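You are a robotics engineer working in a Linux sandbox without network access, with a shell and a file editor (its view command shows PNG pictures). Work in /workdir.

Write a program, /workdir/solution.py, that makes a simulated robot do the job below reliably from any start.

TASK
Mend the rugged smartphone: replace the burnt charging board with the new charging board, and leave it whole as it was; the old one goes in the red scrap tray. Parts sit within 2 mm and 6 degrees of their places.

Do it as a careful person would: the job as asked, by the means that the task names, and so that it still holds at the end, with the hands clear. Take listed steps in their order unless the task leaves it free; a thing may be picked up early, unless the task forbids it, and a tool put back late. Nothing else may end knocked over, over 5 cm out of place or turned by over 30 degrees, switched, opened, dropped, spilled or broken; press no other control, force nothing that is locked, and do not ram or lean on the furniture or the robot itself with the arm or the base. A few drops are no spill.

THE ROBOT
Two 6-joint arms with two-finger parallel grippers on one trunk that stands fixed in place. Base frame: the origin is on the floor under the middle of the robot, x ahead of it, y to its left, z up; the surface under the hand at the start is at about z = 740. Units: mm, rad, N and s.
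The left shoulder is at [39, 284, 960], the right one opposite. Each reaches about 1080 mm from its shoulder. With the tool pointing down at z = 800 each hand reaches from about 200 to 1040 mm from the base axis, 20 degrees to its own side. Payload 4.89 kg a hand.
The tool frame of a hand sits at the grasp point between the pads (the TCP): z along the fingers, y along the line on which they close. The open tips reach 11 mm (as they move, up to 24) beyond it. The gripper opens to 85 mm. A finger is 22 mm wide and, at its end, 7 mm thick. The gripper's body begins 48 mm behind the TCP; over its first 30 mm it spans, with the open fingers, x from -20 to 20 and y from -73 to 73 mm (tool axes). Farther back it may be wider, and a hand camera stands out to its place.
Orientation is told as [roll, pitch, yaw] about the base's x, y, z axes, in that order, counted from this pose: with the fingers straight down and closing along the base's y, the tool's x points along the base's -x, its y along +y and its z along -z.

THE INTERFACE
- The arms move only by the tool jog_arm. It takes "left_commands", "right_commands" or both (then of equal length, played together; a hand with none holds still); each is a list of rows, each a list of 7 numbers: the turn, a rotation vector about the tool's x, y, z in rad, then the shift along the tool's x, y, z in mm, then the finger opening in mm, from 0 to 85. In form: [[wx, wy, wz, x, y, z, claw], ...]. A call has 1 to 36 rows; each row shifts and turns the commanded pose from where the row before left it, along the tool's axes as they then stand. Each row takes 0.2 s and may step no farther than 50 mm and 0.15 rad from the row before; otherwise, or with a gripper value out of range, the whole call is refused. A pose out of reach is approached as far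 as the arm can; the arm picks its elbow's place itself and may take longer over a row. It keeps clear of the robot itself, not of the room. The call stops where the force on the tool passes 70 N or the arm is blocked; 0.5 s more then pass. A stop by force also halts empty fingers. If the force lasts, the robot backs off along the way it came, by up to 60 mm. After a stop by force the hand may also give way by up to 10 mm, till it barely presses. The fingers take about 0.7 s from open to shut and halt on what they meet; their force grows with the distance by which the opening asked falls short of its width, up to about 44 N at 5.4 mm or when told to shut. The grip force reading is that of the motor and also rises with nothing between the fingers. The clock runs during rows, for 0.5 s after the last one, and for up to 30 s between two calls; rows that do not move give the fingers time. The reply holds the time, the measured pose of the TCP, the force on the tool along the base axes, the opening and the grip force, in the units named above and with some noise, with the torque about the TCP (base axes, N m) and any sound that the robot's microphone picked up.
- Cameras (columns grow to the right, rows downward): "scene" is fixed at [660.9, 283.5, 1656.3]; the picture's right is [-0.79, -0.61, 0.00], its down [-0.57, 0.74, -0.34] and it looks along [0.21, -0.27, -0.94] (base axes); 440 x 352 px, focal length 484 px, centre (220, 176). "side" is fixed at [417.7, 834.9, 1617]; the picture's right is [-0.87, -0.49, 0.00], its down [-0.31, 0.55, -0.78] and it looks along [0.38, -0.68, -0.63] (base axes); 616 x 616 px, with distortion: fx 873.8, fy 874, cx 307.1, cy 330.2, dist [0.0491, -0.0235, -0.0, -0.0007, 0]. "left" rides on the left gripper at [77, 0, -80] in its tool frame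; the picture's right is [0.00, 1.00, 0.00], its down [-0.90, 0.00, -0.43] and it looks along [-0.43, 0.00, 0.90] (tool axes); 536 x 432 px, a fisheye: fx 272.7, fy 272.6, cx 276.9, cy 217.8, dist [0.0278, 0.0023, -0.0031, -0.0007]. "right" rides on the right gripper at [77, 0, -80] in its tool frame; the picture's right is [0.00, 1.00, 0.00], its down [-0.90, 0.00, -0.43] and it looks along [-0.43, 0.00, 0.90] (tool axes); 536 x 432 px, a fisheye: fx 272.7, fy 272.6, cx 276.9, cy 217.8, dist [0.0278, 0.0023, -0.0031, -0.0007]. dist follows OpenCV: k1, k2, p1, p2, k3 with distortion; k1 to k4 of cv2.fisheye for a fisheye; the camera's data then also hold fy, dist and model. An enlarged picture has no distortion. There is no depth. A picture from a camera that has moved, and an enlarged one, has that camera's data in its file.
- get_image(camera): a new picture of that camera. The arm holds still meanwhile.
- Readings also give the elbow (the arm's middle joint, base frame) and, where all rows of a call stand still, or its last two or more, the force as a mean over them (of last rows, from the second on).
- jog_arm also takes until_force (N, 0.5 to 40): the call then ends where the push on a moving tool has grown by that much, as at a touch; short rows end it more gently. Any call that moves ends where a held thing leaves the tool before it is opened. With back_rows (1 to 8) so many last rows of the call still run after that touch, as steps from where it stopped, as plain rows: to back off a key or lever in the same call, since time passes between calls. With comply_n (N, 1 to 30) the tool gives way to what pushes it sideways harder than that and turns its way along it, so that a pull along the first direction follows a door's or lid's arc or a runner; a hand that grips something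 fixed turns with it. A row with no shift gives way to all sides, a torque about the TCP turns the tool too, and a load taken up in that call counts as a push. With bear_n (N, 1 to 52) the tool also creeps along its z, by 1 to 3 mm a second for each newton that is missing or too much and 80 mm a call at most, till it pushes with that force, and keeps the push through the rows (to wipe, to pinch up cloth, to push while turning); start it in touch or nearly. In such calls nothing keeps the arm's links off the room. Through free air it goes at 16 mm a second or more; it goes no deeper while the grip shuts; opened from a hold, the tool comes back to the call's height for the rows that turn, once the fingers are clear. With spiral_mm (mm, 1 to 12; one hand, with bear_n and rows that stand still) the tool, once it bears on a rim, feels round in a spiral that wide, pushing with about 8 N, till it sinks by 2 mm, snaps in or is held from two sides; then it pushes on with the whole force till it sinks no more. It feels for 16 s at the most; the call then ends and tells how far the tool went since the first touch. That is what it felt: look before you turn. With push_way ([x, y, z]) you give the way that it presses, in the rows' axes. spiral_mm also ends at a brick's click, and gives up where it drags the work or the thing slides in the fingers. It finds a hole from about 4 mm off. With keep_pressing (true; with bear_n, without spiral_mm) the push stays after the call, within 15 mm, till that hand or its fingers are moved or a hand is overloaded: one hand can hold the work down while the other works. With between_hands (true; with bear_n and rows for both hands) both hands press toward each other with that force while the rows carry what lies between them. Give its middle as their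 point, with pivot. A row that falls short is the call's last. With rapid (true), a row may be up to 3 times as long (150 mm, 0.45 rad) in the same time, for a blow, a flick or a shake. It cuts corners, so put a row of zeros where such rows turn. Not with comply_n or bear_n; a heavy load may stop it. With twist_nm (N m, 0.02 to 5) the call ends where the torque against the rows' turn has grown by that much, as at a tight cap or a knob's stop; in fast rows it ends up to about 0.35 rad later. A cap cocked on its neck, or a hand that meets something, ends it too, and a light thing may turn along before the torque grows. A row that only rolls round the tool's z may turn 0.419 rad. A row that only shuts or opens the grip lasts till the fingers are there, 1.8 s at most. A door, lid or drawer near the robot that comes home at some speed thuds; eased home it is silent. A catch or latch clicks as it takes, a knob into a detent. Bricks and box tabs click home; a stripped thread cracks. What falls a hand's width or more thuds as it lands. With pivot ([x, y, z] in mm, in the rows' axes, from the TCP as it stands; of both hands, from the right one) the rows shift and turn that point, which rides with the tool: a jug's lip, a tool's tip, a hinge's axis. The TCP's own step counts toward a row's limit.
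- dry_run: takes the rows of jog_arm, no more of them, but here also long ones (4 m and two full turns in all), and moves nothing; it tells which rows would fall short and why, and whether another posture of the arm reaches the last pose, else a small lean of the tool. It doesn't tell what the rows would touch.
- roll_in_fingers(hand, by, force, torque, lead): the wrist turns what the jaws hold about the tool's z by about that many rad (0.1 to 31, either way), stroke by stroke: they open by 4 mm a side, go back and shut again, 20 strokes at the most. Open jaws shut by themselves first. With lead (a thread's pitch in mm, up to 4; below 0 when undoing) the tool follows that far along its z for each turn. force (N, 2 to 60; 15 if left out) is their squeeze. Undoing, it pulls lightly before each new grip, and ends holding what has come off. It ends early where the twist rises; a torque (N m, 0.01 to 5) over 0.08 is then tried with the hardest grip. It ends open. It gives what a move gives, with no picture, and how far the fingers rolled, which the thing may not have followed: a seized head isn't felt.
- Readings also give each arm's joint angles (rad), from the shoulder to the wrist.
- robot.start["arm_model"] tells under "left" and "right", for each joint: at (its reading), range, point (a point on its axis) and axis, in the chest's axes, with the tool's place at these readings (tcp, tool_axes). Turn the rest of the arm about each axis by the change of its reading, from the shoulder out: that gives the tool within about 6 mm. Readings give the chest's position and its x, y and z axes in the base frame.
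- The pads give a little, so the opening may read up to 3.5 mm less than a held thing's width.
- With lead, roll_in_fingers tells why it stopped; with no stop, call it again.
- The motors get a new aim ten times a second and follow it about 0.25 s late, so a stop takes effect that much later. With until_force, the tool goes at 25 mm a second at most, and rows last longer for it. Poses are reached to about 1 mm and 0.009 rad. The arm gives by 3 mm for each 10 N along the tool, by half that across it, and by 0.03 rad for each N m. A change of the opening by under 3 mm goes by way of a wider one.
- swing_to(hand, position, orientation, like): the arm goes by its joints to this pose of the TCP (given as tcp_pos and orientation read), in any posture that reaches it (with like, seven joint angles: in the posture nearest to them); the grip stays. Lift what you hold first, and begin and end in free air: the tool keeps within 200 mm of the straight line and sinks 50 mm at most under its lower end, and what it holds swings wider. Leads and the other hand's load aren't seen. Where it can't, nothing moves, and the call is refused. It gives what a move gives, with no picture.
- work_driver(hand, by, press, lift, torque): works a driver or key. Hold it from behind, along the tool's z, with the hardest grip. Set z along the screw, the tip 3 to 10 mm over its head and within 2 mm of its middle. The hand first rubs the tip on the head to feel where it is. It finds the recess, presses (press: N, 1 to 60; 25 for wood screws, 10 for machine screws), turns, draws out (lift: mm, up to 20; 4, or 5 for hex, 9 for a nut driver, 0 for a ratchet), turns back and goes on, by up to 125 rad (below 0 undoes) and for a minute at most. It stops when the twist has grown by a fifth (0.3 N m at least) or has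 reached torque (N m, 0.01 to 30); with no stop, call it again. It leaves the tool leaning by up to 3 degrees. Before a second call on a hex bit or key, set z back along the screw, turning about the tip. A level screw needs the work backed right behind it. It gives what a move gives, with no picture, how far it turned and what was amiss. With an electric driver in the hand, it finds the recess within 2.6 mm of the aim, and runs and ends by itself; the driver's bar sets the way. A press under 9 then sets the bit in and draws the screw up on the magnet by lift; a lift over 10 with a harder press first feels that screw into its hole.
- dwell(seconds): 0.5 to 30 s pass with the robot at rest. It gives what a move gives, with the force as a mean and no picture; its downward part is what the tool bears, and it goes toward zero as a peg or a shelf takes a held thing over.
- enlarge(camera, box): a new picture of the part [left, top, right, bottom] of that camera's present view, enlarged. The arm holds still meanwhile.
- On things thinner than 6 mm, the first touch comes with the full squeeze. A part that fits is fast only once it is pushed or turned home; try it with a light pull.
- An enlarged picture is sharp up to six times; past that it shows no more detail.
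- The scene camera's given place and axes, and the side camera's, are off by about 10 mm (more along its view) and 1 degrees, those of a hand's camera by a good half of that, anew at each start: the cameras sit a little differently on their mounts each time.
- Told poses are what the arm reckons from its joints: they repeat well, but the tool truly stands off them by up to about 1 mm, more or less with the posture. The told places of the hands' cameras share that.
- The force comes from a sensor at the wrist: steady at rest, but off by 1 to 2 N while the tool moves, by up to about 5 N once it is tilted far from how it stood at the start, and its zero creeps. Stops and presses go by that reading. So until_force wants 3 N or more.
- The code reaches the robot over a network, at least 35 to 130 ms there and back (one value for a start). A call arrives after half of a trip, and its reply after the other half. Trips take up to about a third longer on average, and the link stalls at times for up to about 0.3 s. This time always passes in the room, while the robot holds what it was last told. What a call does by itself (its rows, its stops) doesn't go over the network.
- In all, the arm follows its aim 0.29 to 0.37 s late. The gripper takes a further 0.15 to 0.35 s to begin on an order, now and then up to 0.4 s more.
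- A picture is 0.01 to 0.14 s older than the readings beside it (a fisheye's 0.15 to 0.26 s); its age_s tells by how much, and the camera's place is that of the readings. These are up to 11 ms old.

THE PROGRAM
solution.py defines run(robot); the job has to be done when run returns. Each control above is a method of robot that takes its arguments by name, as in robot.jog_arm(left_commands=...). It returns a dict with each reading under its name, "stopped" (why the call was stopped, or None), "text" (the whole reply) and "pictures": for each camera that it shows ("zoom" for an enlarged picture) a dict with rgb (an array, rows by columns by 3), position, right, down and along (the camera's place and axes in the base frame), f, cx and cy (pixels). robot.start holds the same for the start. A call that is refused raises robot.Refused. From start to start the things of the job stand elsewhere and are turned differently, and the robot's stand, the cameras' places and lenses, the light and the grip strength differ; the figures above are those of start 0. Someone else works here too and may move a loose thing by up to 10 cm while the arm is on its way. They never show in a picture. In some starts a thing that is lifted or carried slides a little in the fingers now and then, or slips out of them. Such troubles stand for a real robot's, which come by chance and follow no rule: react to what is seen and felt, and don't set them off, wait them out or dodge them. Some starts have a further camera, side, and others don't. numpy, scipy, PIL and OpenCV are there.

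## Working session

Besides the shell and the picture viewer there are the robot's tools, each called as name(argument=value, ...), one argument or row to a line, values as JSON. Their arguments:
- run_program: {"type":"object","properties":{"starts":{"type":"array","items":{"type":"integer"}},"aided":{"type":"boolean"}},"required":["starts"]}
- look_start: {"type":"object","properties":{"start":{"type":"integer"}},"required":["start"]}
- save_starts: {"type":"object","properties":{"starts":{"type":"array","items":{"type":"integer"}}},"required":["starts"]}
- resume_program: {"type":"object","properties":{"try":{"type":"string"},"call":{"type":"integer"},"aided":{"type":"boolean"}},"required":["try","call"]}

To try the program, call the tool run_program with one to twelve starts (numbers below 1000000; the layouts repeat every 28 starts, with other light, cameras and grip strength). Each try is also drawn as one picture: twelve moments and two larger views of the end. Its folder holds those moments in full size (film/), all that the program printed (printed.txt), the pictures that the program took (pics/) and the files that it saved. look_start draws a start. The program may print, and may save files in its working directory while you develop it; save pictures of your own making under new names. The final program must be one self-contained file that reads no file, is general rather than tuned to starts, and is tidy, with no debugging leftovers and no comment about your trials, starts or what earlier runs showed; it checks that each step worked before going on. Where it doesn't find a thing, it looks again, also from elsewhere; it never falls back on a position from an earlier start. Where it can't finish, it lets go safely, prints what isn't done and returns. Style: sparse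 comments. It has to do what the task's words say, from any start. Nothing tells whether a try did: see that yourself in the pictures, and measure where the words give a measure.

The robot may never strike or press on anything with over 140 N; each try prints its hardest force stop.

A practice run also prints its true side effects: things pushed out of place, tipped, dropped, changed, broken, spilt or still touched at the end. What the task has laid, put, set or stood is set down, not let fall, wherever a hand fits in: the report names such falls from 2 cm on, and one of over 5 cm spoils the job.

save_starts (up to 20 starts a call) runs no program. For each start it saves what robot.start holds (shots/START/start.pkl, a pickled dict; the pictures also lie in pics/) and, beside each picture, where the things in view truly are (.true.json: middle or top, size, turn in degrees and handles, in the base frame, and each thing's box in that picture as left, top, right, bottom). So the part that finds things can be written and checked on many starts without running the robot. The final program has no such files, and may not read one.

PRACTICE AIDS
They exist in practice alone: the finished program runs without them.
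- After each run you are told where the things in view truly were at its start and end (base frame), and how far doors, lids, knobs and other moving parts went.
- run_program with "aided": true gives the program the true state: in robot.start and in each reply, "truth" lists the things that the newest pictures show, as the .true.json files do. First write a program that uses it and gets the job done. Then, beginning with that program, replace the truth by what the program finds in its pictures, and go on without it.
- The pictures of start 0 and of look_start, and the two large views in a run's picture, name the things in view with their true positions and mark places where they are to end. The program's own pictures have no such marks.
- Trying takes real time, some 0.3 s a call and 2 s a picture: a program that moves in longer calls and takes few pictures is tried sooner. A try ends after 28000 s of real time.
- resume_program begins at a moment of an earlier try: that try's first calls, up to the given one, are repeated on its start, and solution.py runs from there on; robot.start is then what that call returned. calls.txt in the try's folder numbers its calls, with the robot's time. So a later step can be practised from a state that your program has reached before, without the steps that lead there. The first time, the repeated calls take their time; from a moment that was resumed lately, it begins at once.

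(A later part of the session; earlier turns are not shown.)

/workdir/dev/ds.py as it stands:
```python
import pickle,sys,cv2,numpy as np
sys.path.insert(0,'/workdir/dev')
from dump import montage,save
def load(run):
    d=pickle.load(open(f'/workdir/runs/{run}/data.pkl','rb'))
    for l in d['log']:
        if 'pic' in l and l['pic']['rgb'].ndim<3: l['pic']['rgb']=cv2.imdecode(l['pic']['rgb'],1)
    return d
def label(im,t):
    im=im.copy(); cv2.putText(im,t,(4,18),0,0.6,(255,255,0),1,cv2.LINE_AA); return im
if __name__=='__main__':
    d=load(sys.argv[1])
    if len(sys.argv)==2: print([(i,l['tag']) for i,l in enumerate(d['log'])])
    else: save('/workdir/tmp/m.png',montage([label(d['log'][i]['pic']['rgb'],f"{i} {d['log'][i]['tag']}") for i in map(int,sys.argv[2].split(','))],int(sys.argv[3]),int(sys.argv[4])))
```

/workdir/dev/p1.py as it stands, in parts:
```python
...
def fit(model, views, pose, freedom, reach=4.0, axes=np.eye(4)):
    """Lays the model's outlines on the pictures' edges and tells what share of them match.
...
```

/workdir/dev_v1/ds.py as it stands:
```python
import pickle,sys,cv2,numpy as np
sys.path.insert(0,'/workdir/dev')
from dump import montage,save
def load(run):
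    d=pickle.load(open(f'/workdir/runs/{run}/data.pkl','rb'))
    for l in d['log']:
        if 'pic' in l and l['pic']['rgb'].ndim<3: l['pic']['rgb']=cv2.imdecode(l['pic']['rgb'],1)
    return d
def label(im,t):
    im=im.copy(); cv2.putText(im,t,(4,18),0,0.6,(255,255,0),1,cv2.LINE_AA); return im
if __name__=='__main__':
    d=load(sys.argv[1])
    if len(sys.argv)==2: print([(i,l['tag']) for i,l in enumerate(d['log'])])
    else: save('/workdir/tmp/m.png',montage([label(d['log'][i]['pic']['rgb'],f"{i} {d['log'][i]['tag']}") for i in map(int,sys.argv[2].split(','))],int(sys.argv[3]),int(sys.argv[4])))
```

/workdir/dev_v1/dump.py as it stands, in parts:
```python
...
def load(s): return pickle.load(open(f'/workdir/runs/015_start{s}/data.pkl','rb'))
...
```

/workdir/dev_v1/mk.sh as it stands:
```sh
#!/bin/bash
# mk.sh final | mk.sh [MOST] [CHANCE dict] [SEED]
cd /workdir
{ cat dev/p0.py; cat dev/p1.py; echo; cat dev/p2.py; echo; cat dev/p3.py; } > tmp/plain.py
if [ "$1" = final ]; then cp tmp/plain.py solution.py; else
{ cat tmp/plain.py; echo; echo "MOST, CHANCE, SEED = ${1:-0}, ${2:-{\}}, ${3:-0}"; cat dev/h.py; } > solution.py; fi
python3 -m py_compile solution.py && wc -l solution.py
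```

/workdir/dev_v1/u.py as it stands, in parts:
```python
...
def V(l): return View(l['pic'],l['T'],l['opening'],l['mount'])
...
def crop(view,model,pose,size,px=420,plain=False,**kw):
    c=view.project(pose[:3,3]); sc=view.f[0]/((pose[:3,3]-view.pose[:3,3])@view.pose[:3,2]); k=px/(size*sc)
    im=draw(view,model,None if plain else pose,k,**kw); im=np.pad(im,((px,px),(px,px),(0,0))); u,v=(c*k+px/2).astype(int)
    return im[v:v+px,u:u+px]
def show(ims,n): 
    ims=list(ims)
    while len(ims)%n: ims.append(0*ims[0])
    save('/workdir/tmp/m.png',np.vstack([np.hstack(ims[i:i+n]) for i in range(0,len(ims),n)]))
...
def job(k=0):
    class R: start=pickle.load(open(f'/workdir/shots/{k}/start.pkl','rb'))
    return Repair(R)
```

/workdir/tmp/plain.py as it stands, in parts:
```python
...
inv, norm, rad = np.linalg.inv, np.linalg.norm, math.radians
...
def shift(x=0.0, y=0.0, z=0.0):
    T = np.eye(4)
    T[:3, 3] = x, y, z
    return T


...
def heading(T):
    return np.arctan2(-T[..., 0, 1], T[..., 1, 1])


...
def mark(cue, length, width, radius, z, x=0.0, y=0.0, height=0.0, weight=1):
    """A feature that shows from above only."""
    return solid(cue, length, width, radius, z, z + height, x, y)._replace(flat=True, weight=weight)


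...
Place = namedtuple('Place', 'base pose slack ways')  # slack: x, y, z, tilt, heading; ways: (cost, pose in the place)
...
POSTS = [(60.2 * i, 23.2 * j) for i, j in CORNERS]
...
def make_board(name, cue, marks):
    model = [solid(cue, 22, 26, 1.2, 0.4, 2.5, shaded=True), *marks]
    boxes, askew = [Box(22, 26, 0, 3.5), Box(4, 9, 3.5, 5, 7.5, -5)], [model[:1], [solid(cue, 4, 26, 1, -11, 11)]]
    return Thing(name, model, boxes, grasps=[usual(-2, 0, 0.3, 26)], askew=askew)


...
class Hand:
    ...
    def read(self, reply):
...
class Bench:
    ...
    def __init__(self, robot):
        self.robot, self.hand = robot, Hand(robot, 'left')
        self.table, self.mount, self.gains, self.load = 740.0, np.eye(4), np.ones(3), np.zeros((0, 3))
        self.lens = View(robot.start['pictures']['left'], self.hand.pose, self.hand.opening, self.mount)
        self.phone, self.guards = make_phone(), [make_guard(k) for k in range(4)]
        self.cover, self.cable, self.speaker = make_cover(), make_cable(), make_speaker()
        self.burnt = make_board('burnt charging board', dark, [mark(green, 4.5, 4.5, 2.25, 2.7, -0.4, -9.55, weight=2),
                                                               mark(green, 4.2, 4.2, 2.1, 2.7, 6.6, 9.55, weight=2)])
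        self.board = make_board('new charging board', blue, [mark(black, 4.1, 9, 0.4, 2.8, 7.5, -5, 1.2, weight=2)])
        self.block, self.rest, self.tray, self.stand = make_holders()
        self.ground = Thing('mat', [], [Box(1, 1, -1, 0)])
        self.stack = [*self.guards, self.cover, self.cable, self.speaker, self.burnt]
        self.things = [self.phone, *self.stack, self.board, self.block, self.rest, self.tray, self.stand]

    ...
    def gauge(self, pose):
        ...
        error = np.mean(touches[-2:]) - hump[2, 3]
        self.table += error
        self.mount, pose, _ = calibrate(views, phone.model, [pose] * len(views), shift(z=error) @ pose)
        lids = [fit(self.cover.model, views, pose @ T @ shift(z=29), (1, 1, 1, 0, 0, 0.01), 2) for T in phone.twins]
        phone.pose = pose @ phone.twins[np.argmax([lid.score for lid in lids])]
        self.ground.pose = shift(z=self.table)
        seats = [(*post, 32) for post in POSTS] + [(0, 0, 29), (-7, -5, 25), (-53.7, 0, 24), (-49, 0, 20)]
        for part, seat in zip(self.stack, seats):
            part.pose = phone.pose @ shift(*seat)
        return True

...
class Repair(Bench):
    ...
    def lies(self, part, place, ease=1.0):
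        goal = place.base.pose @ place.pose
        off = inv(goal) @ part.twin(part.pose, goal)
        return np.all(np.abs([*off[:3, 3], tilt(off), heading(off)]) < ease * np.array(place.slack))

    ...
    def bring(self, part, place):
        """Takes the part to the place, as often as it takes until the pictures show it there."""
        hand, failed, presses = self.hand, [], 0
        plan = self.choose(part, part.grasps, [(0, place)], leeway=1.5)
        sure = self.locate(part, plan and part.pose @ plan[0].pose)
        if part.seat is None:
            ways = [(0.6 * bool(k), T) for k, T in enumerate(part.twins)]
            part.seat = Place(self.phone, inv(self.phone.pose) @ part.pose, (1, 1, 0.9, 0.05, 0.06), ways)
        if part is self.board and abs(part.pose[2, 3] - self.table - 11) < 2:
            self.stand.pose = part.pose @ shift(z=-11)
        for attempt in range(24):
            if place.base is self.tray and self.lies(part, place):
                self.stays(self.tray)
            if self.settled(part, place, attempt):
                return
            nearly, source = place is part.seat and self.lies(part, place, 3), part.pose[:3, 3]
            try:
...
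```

```bash
cd /workdir; for r in runs/034_*; do echo $r; grep "feel new\|in_hand new\|< pick.*w26.*" $r/notes.txt | grep -v "pick" | sed 's/  */ /g' | cut -d' ' -f4- | sed 's/new charging board//; s/true.*yaw/yaw/' | cut -c1-170; done
```

```text
runs/034_start1009
504 < in_hand  G([1.1 0.3 26.2|0 -17 0] w26 1.00) moved [0.0 -0.3 0.0|0 -0 0] err [0.6, -1.2, 0.4] yaw -1.0 tilt 0 (mine -1 0) 
509 feel  True dz 1.7 before [ 0.09 -0.25] after [ 0.59 -0.55] df [ 1.8 -0.2 0.3]
513 < in_hand  G([1.1 0.3 26.2|0 -17 0] w26 1.00) moved [0.0 -0.0 0.0|0 -0 0] err [0.4, -1.3, -0.6] yaw -1.0 tilt 1 (mine -1 0) 
518 feel  True dz 1.3 before [-0.11 0.13] after [0.69 0.23] df [ 0.7 0.5 -0.9]
521 < in_hand  G([1.1 0.4 26.2|0 -17 0] w26 1.00) moved [0.0 -0.2 0.0|0 -0 0] err [-0.0, -1.2, -0.4] yaw -1.0 tilt 1 (mine -1 0) 
530 feel  True dz 1.1 before [-0.11 0.26] after [-0.01 0.16] df [ 1. -0.6 -0.7]
runs/034_start1023
591 < in_hand  G([1.1 0.2 27.0|0 -17 0] w26 1.00) moved [-0.0 -0.2 -0.0|0 0 0] err [0.6, -1.0, 0.7] yaw -1.0 tilt 2 (mine -1 0) 
602 feel  True dz -0.1 before [-0.34 -0.18] after [ 0.46 -0.18] df [0. 0.1 0.7]
runs/034_start1032
448 < in_hand  G([1.6 -0.0 26.3|0 -17 0] w26 1.00) moved [-0.0 0.0 -0.0|0 0 0] err [0.2, -0.1, 0.1] yaw -1.0 tilt 2 (mine -1 0) 
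456 feel  True dz 0.7 before [ 0.16 -0.21] after [-0.14 -0.21] df [-0.3 -0.5 0.6]
runs/034_start1048
479 < in_hand  G([0.9 0.2 26.5|0 -17 0] w26 1.00) moved [0.0 -0.2 0.0|0 0 0] err [0.3, -0.1, -0.2] yaw -1.0 tilt 1 (mine -1 0) 
484 feel  True dz 1.8 before [0.28 0.04] after [0.08 0.44] df [-0.3 -0.9 0.6]
488 < in_hand  G([0.9 0.1 26.5|0 -17 0] w26 1.00) moved [0.0 0.0 0.0|0 0 0] err [0.2, -0.4, 0.0] yaw -1.0 tilt 1 (mine -1 0) 
493 feel  True dz 1.3 before [ 0.08 -0.13] after [ 0.28 -0.23] df [1.1 0. 0.3]
497 < in_hand  G([0.9 0.1 26.5|0 -17 0] w26 1.00) moved [0.0 0.1 0.0|0 0 0] err [0.7, 0.3, 0.7] yaw -1.0 tilt 1 (mine -1 0) 
502 feel  True dz 0.1 before [-0.22 -0.18] after [-0.02 -0.38] df [-0.1 0. 1.2]
runs/034_start1049
490 < in_hand  G([1.5 0.2 26.8|0 -17 0] w26 1.00) moved [-0.0 -0.2 0.0|0 0 0] err [0.1, 0.2, 0.2] yaw -1.0 tilt 2 (mine -1 0) 
498 feel  True dz 2.0 before [0.2 0.02] after [-0.1 0.12] df [0.2 0.3 0.1]
503 < in_hand  G([1.5 -0.1 26.8|0 -17 0] w26 1.00) moved [-0.0 0.3 0.0|0 0 0] err [0.3, 0.2, -0.6] yaw -1.0 tilt 1 (mine -1 0) 
509 feel  True dz 1.2 before [-0.1 -0.22] after [-0.4 -0.22] df [ 0.3 0.3 -0.1]
513 < in_hand  G([1.5 0.1 26.8|0 -17 0] w26 1.00) moved [-0.0 -0.2 0.0|0 0 0] err [-0.6, 0.0, -0.3] yaw -1.0 tilt 2 (mine -1 0) 
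516 feel  True dz 2.4 before [-0. 0.27] after [-0.2 0.37] df [-0.2 -0.7 0.2]
520 < in_hand  G([1.5 0.3 26.8|0 -17 0] w26 1.00) moved [-0.0 -0.1 0.0|0 0 0] err [0.1, -0.5, -0.0] yaw -1.0 tilt 2 (mine -1 0) 
525 feel  True dz 1.8 before [-0. -0.26] after [-0. -0.06] df [ 0.9 -0.4 0.9]
529 < in_hand  G([1.5 0.4 26.8|0 -17 0] w26 1.00) moved [-0.0 -0.1 0.0|0 0 0] err [0.4, -0.1, -0.4] yaw -1.0 tilt 2 (mine -1 0) 
536 feel  True dz 0.5 before [-0. -0.26] after [-0. -0.36] df [0.4 0.4 0.8]
runs/034_start1056
435 < in_hand  G([1.6 0.2 25.8|0 -17 0] w26 1.00) moved [0.0 -0.2 -0.0|0 0 0] err [0.3, -0.6, 0.4] yaw -2.0 tilt 1 (mine -1 0) 
447 feel  True dz 2.2 before [-0.07 0.29] after [-0.17 0.19] df [-0.2 -0.2 0.1]
452 < in_hand  G([1.6 0.0 25.8|0 -17 0] w26 1.00) moved [0.0 0.2 -0.0|0 0 0] err [0.3, -0.5, 0.3] yaw -2.0 tilt 1 (mine -1 0) 
465 feel  True dz 2.1 before [0.24 0.11] after [-0.06 0.41] df [0.1 0.7 0.5]
469 < in_hand  G([1.6 0.4 25.8|0 -17 0] w26 1.00) moved [0.0 -0.3 -0.0|0 0 0] err [0.6, -0.5, 0.6] yaw -1.0 tilt 1 (mine -1 0) 
476 feel  True dz 3.2 before [-0.27 0.06] after [0.43 0.26] df [-0.2 -0.2 0.4]
480 < in_hand  G([1.6 0.1 25.8|0 -17 0] w26 1.00) moved [0.0 0.2 -0.0|0 0 0] err [0.4, 0.2, 0.6] yaw -2.0 tilt 1 (mine -1 0) 
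488 feel  True dz 1.5 before [-0.07 0.09] after [ 0.03 -0.11] df [ 0.6 -0.3 -0.1]
492 < in_hand  G([1.6 0.1 25.8|0 -17 0] w26 1.00) moved [0.0 0.1 -0.0|0 0 0] err [-0.2, 0.1, 0.5] yaw -1.0 tilt 1 (mine -1 0) 
497 feel  True dz 2.4 before [ 0.23 -0.06] after [0.43 0.14] df [-0.4 -0.5 0.5]
502 feel  True dz 0.8 before [ 0.23 -0.06] after [-0.27 -0.06] df [ 0.2 -0.3 0.8]
runs/034_start1064
480 < in_hand  G([1.3 -0.2 25.6|0 -17 0] w26 1.00) moved [-0.0 0.2 0.0|0 -0 0] err [0.2, -0.2, 0.7] yaw -1.0 tilt 1 (mine -1 0) 
485 feel  True dz 2.5 before [0.08 0.07] after [0.08 0.47] df [ 0.2 -0.2 -0.1]
488 < in_hand  G([1.3 -0.1 25.6|0 -17 0] w26 1.00) moved [-0.0 -0.0 0.0|0 -0 0] err [0.0, 0.3, 0.3] yaw -1.0 tilt 1 (mine -1 0) 
495 feel  True dz 2.2 before [0.08 0.34] after [-0.42 0.04] df [-0.7 -0.2 0.5]
500 < in_hand  G([1.3 -0.1 25.6|0 -17 0] w26 1.00) moved [-0.0 -0.0 0.0|0 -0 0] err [-0.6, -0.3, -0.2] yaw -1.0 tilt 1 (mine -1 0) 
514 feel  True dz 2.7 before [0.08 0.22] after [-0.32 0.12] df [-1.4 -0.5 0.7]
519 < in_hand  G([1.3 -0.4 25.6|0 -17 0] w26 1.00) moved [-0.0 0.3 0.0|0 -0 0] err [-0.3, 0.1, 0.0] yaw -1.0 tilt 1 (mine -1 1) 
529 feel  True dz 0.9 before [-0.31 -0.05] after [-0.01 0.15] df [ 0.6 -0.3 0.7]
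runs/034_start1071
486 < in_hand  G([1.6 0.4 26.4|0 -17 0] w26 1.00) moved [0.0 -0.4 0.0|0 -0 0] err [-0.1, -0.3, 0.5] yaw -2.0 tilt 1 (mine -1 0) 
490 feel  True dz 2.0 before [-0.04 0.27] after [-0.24 0.07] df [ 0.2 -0.4 0.4]
494 < in_hand  G([1.6 0.5 26.4|0 -17 0] w26 1.00) moved [0.0 -0.1 0.0|0 -0 0] err [-0.8, -0.4, 0.2] yaw -2.0 tilt 1 (mine -1 0) 
501 feel  True dz 2.0 before [-0.24 -0.1 ] after [-0.04 -0.1 ] df [-0.3 -0.7 0.3]
505 < in_hand  G([1.6 -0.0 26.4|0 -17 0] w26 1.00) moved [0.0 0.5 0.0|0 -0 0] err [-0.2, -0.1, 0.2] yaw -1.0 tilt 1 (mine -1 0) 
510 feel  True dz 2.9 before [ 0.26 -0.14] after [ 0.16 -0.04] df [-0.5 -0.3 1. ]
515 < in_hand  G([1.6 0.3 26.4|0 -17 0] w26 1.00) moved [0.0 -0.3 0.0|0 -0 0] err [-0.4, -0.9, 0.1] yaw -2.0 tilt 1 (mine -1 0) 
524 feel  True dz 0.3 before [-0.34 -0.02] after [ 0.26 -0.32] df [ 0.1 -0.2 1. ]
runs/034_start1074
421 < in_hand  G([1.9 0.7 25.6|0 -17 0] w26 1.00) moved [0.0 -0.7 0.0|0 0 0] err [0.2, -0.3, -0.3] yaw -1.0 tilt 1 (mine -1 0) 
424 feel  True dz 1.4 before [0.17 0.12] after [-0.23 0.32] df [0.5 0.1 0.6]
428 < in_hand  G([1.9 0.4 25.6|0 -17 0] w26 1.00) moved [0.0 0.3 0.0|0 0 0] err [0.5, -0.2, 0.2] yaw -1.0 tilt 1 (mine -1 0) 
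434 feel  True dz 1.1 before [-0.23 0.14] after [0.17 0.24] df [ 0.8 -0.2 -0.3]
437 < in_hand  G([1.9 0.4 25.6|0 -17 0] w26 1.00) moved [0.0 -0.1 0.0|0 0 0] err [0.2, -0.1, -0.2] yaw -1.0 tilt 1 (mine -1 0) 
444 feel  True dz 1.1 before [ 0.27 -0.02] after [-0.13 0.18] df [ 0. -0.4 0.3]
447 < in_hand  G([1.9 0.7 25.6|0 -17 0] w26 1.00) moved [0.0 -0.3 0.0|0 0 0] err [0.4, -0.9, -0.6] yaw -1.0 tilt 1 (mine -1 0) 
455 feel  True dz 1.4 before [-0.03 -0.29] after [ 0.27 -0.29] df [ 0.9 -0.2 0.5]
458 < in_hand  G([1.9 0.7 25.6|0 -17 0] w26 1.00) moved [0.0 -0.0 0.0|0 0 0] err [0.5, -0.7, -0.4] yaw -1.0 tilt 1 (mine -1 0) 
463 feel  True dz 1.0 before [-0.23 -0.11] after [ 0.07 -0.21] df [1. 0.4 0.1]
runs/034_start22
496 < in_hand  G([1.0 -0.1 26.9|0 -17 0] w26 1.00) moved [0.0 0.1 -0.0|0 -0 0] err [0.6, -0.2, 0.2] yaw -1.0 tilt 1 (mine -1 0) 
500 feel  True dz 0.2 before [ 0.01 -0.19] after [-0.29 -0.09] df [0.4 0.1 0.1]
runs/034_start26
480 < in_hand  G([1.1 -0.1 26.0|0 -17 0] w26 1.00) moved [0.0 0.1 0.0|0 0 0] err [0.5, -0.0, -0.3] yaw 0.0 tilt 2 (mine -1 0) 
485 feel  True dz 0.6 before [-0.04 -0.27] after [-0.04 -0.37] df [ 0.2 -0.7 0.6]
runs/034_start27
498 < in_hand  G([1.0 -0.1 25.9|0 -17 0] w26 1.00) moved [0.0 0.1 0.0|0 -0 0] err [0.4, -0.0, -0.3] yaw -1.0 tilt 0 (mine -1 0) 
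505 feel  True dz 0.5 before [ 0.09 -0.12] after [0.19 0.28] df [-0.5 0.1 1.6]
```

```bash
cd /workdir; cat > tmp/a.py <<'E'
exec(open('/workdir/dev/u.py').read())
import glob
seats = dict(zip([f'corner guard {k}' for k in (1,2,3,4)]+['back cover','link cable','loudspeaker','burnt charging board'],[(*post, 32) for post in POSTS] + [(0, 0, 29), (-7, -5, 25), (-53.7, 0, 24), (-49, 0, 20)]))
res={k:[] for k in seats}; ph=[]; tb=[]; end=[]
for f in sorted(glob.glob('runs/034_*/data.pkl')+glob.glob('runs/02[789]_*/data.pkl')):
    d=pickle.load(open(f,'rb'))
    log=d['log']
    for name,s in seats.items():
        for i,l in enumerate(log):
            if l['tag'].endswith('glance '+name):
                P=log[i+1]['poses']; off=inv(P['phone']@shift(*s))@P[name]
                res[name].append([*off[:3,3],np.degrees(heading(off))]); 
                if name.startswith('burnt'): tb+=[(t['yaw'],t['centre'][0]%50,t['centre'][1]%50) for t in l['truth'] if t['name']==name]
                break
    if log[-1]['poses'].get('phone') is not None: ph.append(np.degrees(heading(log[-1]['poses']['phone'])))
for k,v in res.items(): print(k,len(v),np.mean(v,0),np.std(v,0))
print('phone yaw',np.mean(ph),np.std(ph)); print(np.unique(tb,axis=0,return_counts=True))
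E
python tmp/a.py
```

```text
corner guard 1 38 [ 0.01 -0.02 -0.    0.22] [0.16 0.2  0.01 0.19]
corner guard 2 38 [ 0.02 -0.03  0.01 -0.29] [0.18 0.24 0.01 0.19]
corner guard 3 38 [ 0.09 -0.09  0.    0.17] [0.19 0.16 0.01 0.19]
corner guard 4 38 [ 0.07 -0.06  0.    0.05] [0.21 0.16 0.01 0.25]
back cover 38 [ 0.1  -0.04  0.    0.  ] [0.18 0.23 0.08 0.09]
link cable 38 [-0.2  -0.    0.02 -0.06] [0.13 0.13 0.02 0.05]
loudspeaker 38 [-0.09 -0.09 -0.01 -0.09] [0.13 0.15 0.01 0.05]
burnt charging board 38 [-0.04  0.07  0.03 -0.98] [0.23 0.15 0.01 0.06]
phone yaw -0.04966300618035069 0.08391250993000277
(array([[-90.,  38.,   0.]]), array([38]))
```

```bash
cd /workdir; cat > tmp/a.py <<'E'
exec(open('/workdir/dev/u.py').read())
import glob
j=job(); out=[]; ims=[]
for f in sorted(glob.glob('runs/034_*/data.pkl')+glob.glob('runs/029_*/data.pkl')):
    d=pickle.load(open(f,'rb'))
    for l in d['log']:
        if l['tag'].endswith('glance burnt charging board'):
            l['pic']['rgb']=cv2.imdecode(l['pic']['rgb'],1); v=V(l); P=l['poses']['phone']@shift(-49,0,20)
            row=[]
            for b in j.burnt.model:
                f_=fit([b],[v],P,(2,2,0,0,0,0.05*(not b.flat)),2); o=inv(P)@f_.pose; row+=[*o[:2,3],np.degrees(heading(o)),f_.share]
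            out.append(row); ims.append(crop(v,j.burnt.model,P,40,500,gain=2.2)); break
print(np.mean(out,0).reshape(-1,4)); print(np.std(out,0).reshape(-1,4)); show(ims[:3],3)
E
python tmp/a.py
```

```text
[[ 0.18 -0.11 -0.32  0.67]
 [-0.28  0.13 -0.    1.  ]
 [ 0.17 -0.02 -0.    1.  ]]
[[0.22 0.17 0.24 0.02]
 [0.21 0.16 0.   0.01]
 [0.22 0.17 0.   0.  ]]
```

View /workdir/tmp/m.png

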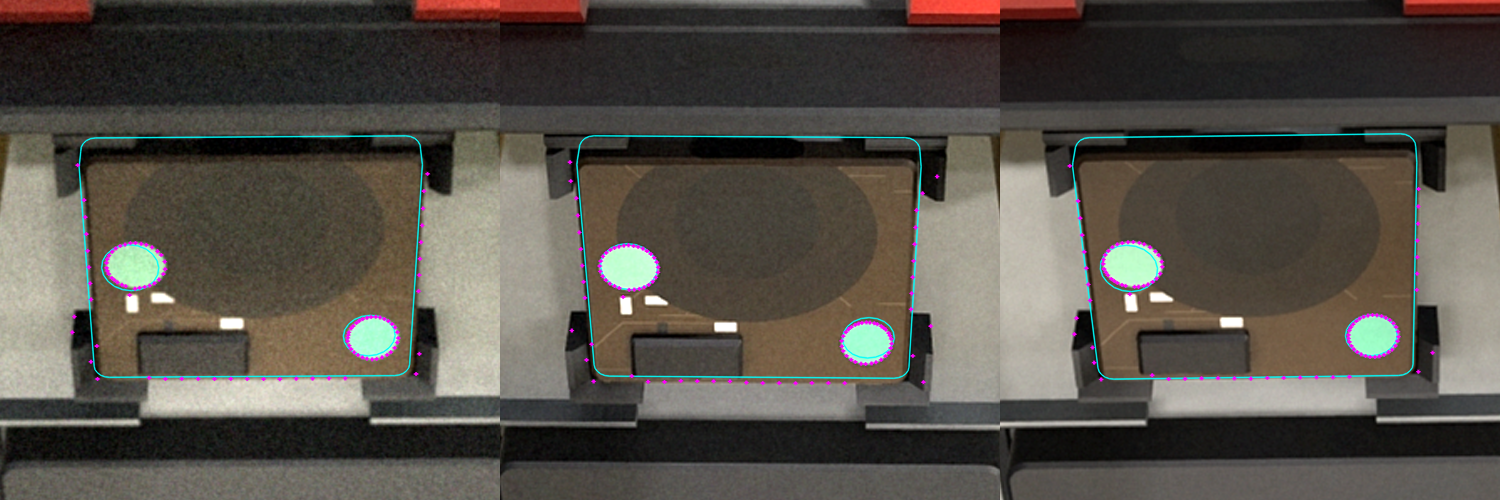

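```bash
cd /workdir; python - <<'E'
p='dev/p3.py'; s=open(p).read()
def rep(a,b):
    global s
    assert a in s, a
    s=s.replace(a,b)
rep("""        self.burnt = make_board('burnt charging board', dark, [mark(green, 4.5, 4.5, 2.25, 2.7, -0.4, -9.55, weight=2),
                                                               mark(green, 4.2, 4.2, 2.1, 2.7, 6.6, 9.55, weight=2)])
""","""        self.burnt = make_board('burnt charging board', dark, [mark(green, 4.5, 4.5, 2.25, 2.7, -0.65, -9.45, weight=2),
                                                               mark(green, 4.2, 4.2, 2.1, 2.7, 6.8, 9.5, weight=2)])
""")
rep("""            part.pose = phone.pose @ shift(*seat)
""","""            ways = [(0.6 * bool(k), T) for k, T in enumerate(part.twins)]
            part.pose, part.seat = phone.pose @ shift(*seat), Place(phone, shift(*seat), (1, 1, 0.9, 0.05, 0.06), ways)
""")
rep("""        if part.seat is None:
            ways = [(0.6 * bool(k), T) for k, T in enumerate(part.twins)]
            part.seat = Place(self.phone, inv(self.phone.pose) @ part.pose, (1, 1, 0.9, 0.05, 0.06), ways)
""","""        if place is not part.seat and self.lies(part, part.seat, 1.5):
            part.seat = part.seat._replace(pose=shift(*(inv(self.phone.pose) @ part.pose)[:3, 3]))
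""")
open(p,'w').write(s)
E
dev/mk.sh 0; awk 'length>120' tmp/plain.py; cat > tmp/a.py <<'E'
exec(open('/workdir/dev/u.py').read())
d=load('034_start1049'); last=None
for l in d['log']:
    for t in l['truth']:
        if t['name']=='link cable' and t['centre']!=last: last=t['centre']; print(l['tag'],last)
E
python tmp/a.py
```

```text
1325 solution.py
142 free_spots link cable [830.0, 95.0, 767.0]
154 in_hand link cable [790.0, -22.0, 781.0]
161 glance link cable [791.0, -22.0, 742.0]
211 glance new charging board [744.0, -103.0, 742.0]
294 in_hand link cable [830.0, 95.0, 782.0]
301 glance link cable [830.0, 95.0, 767.0]
```

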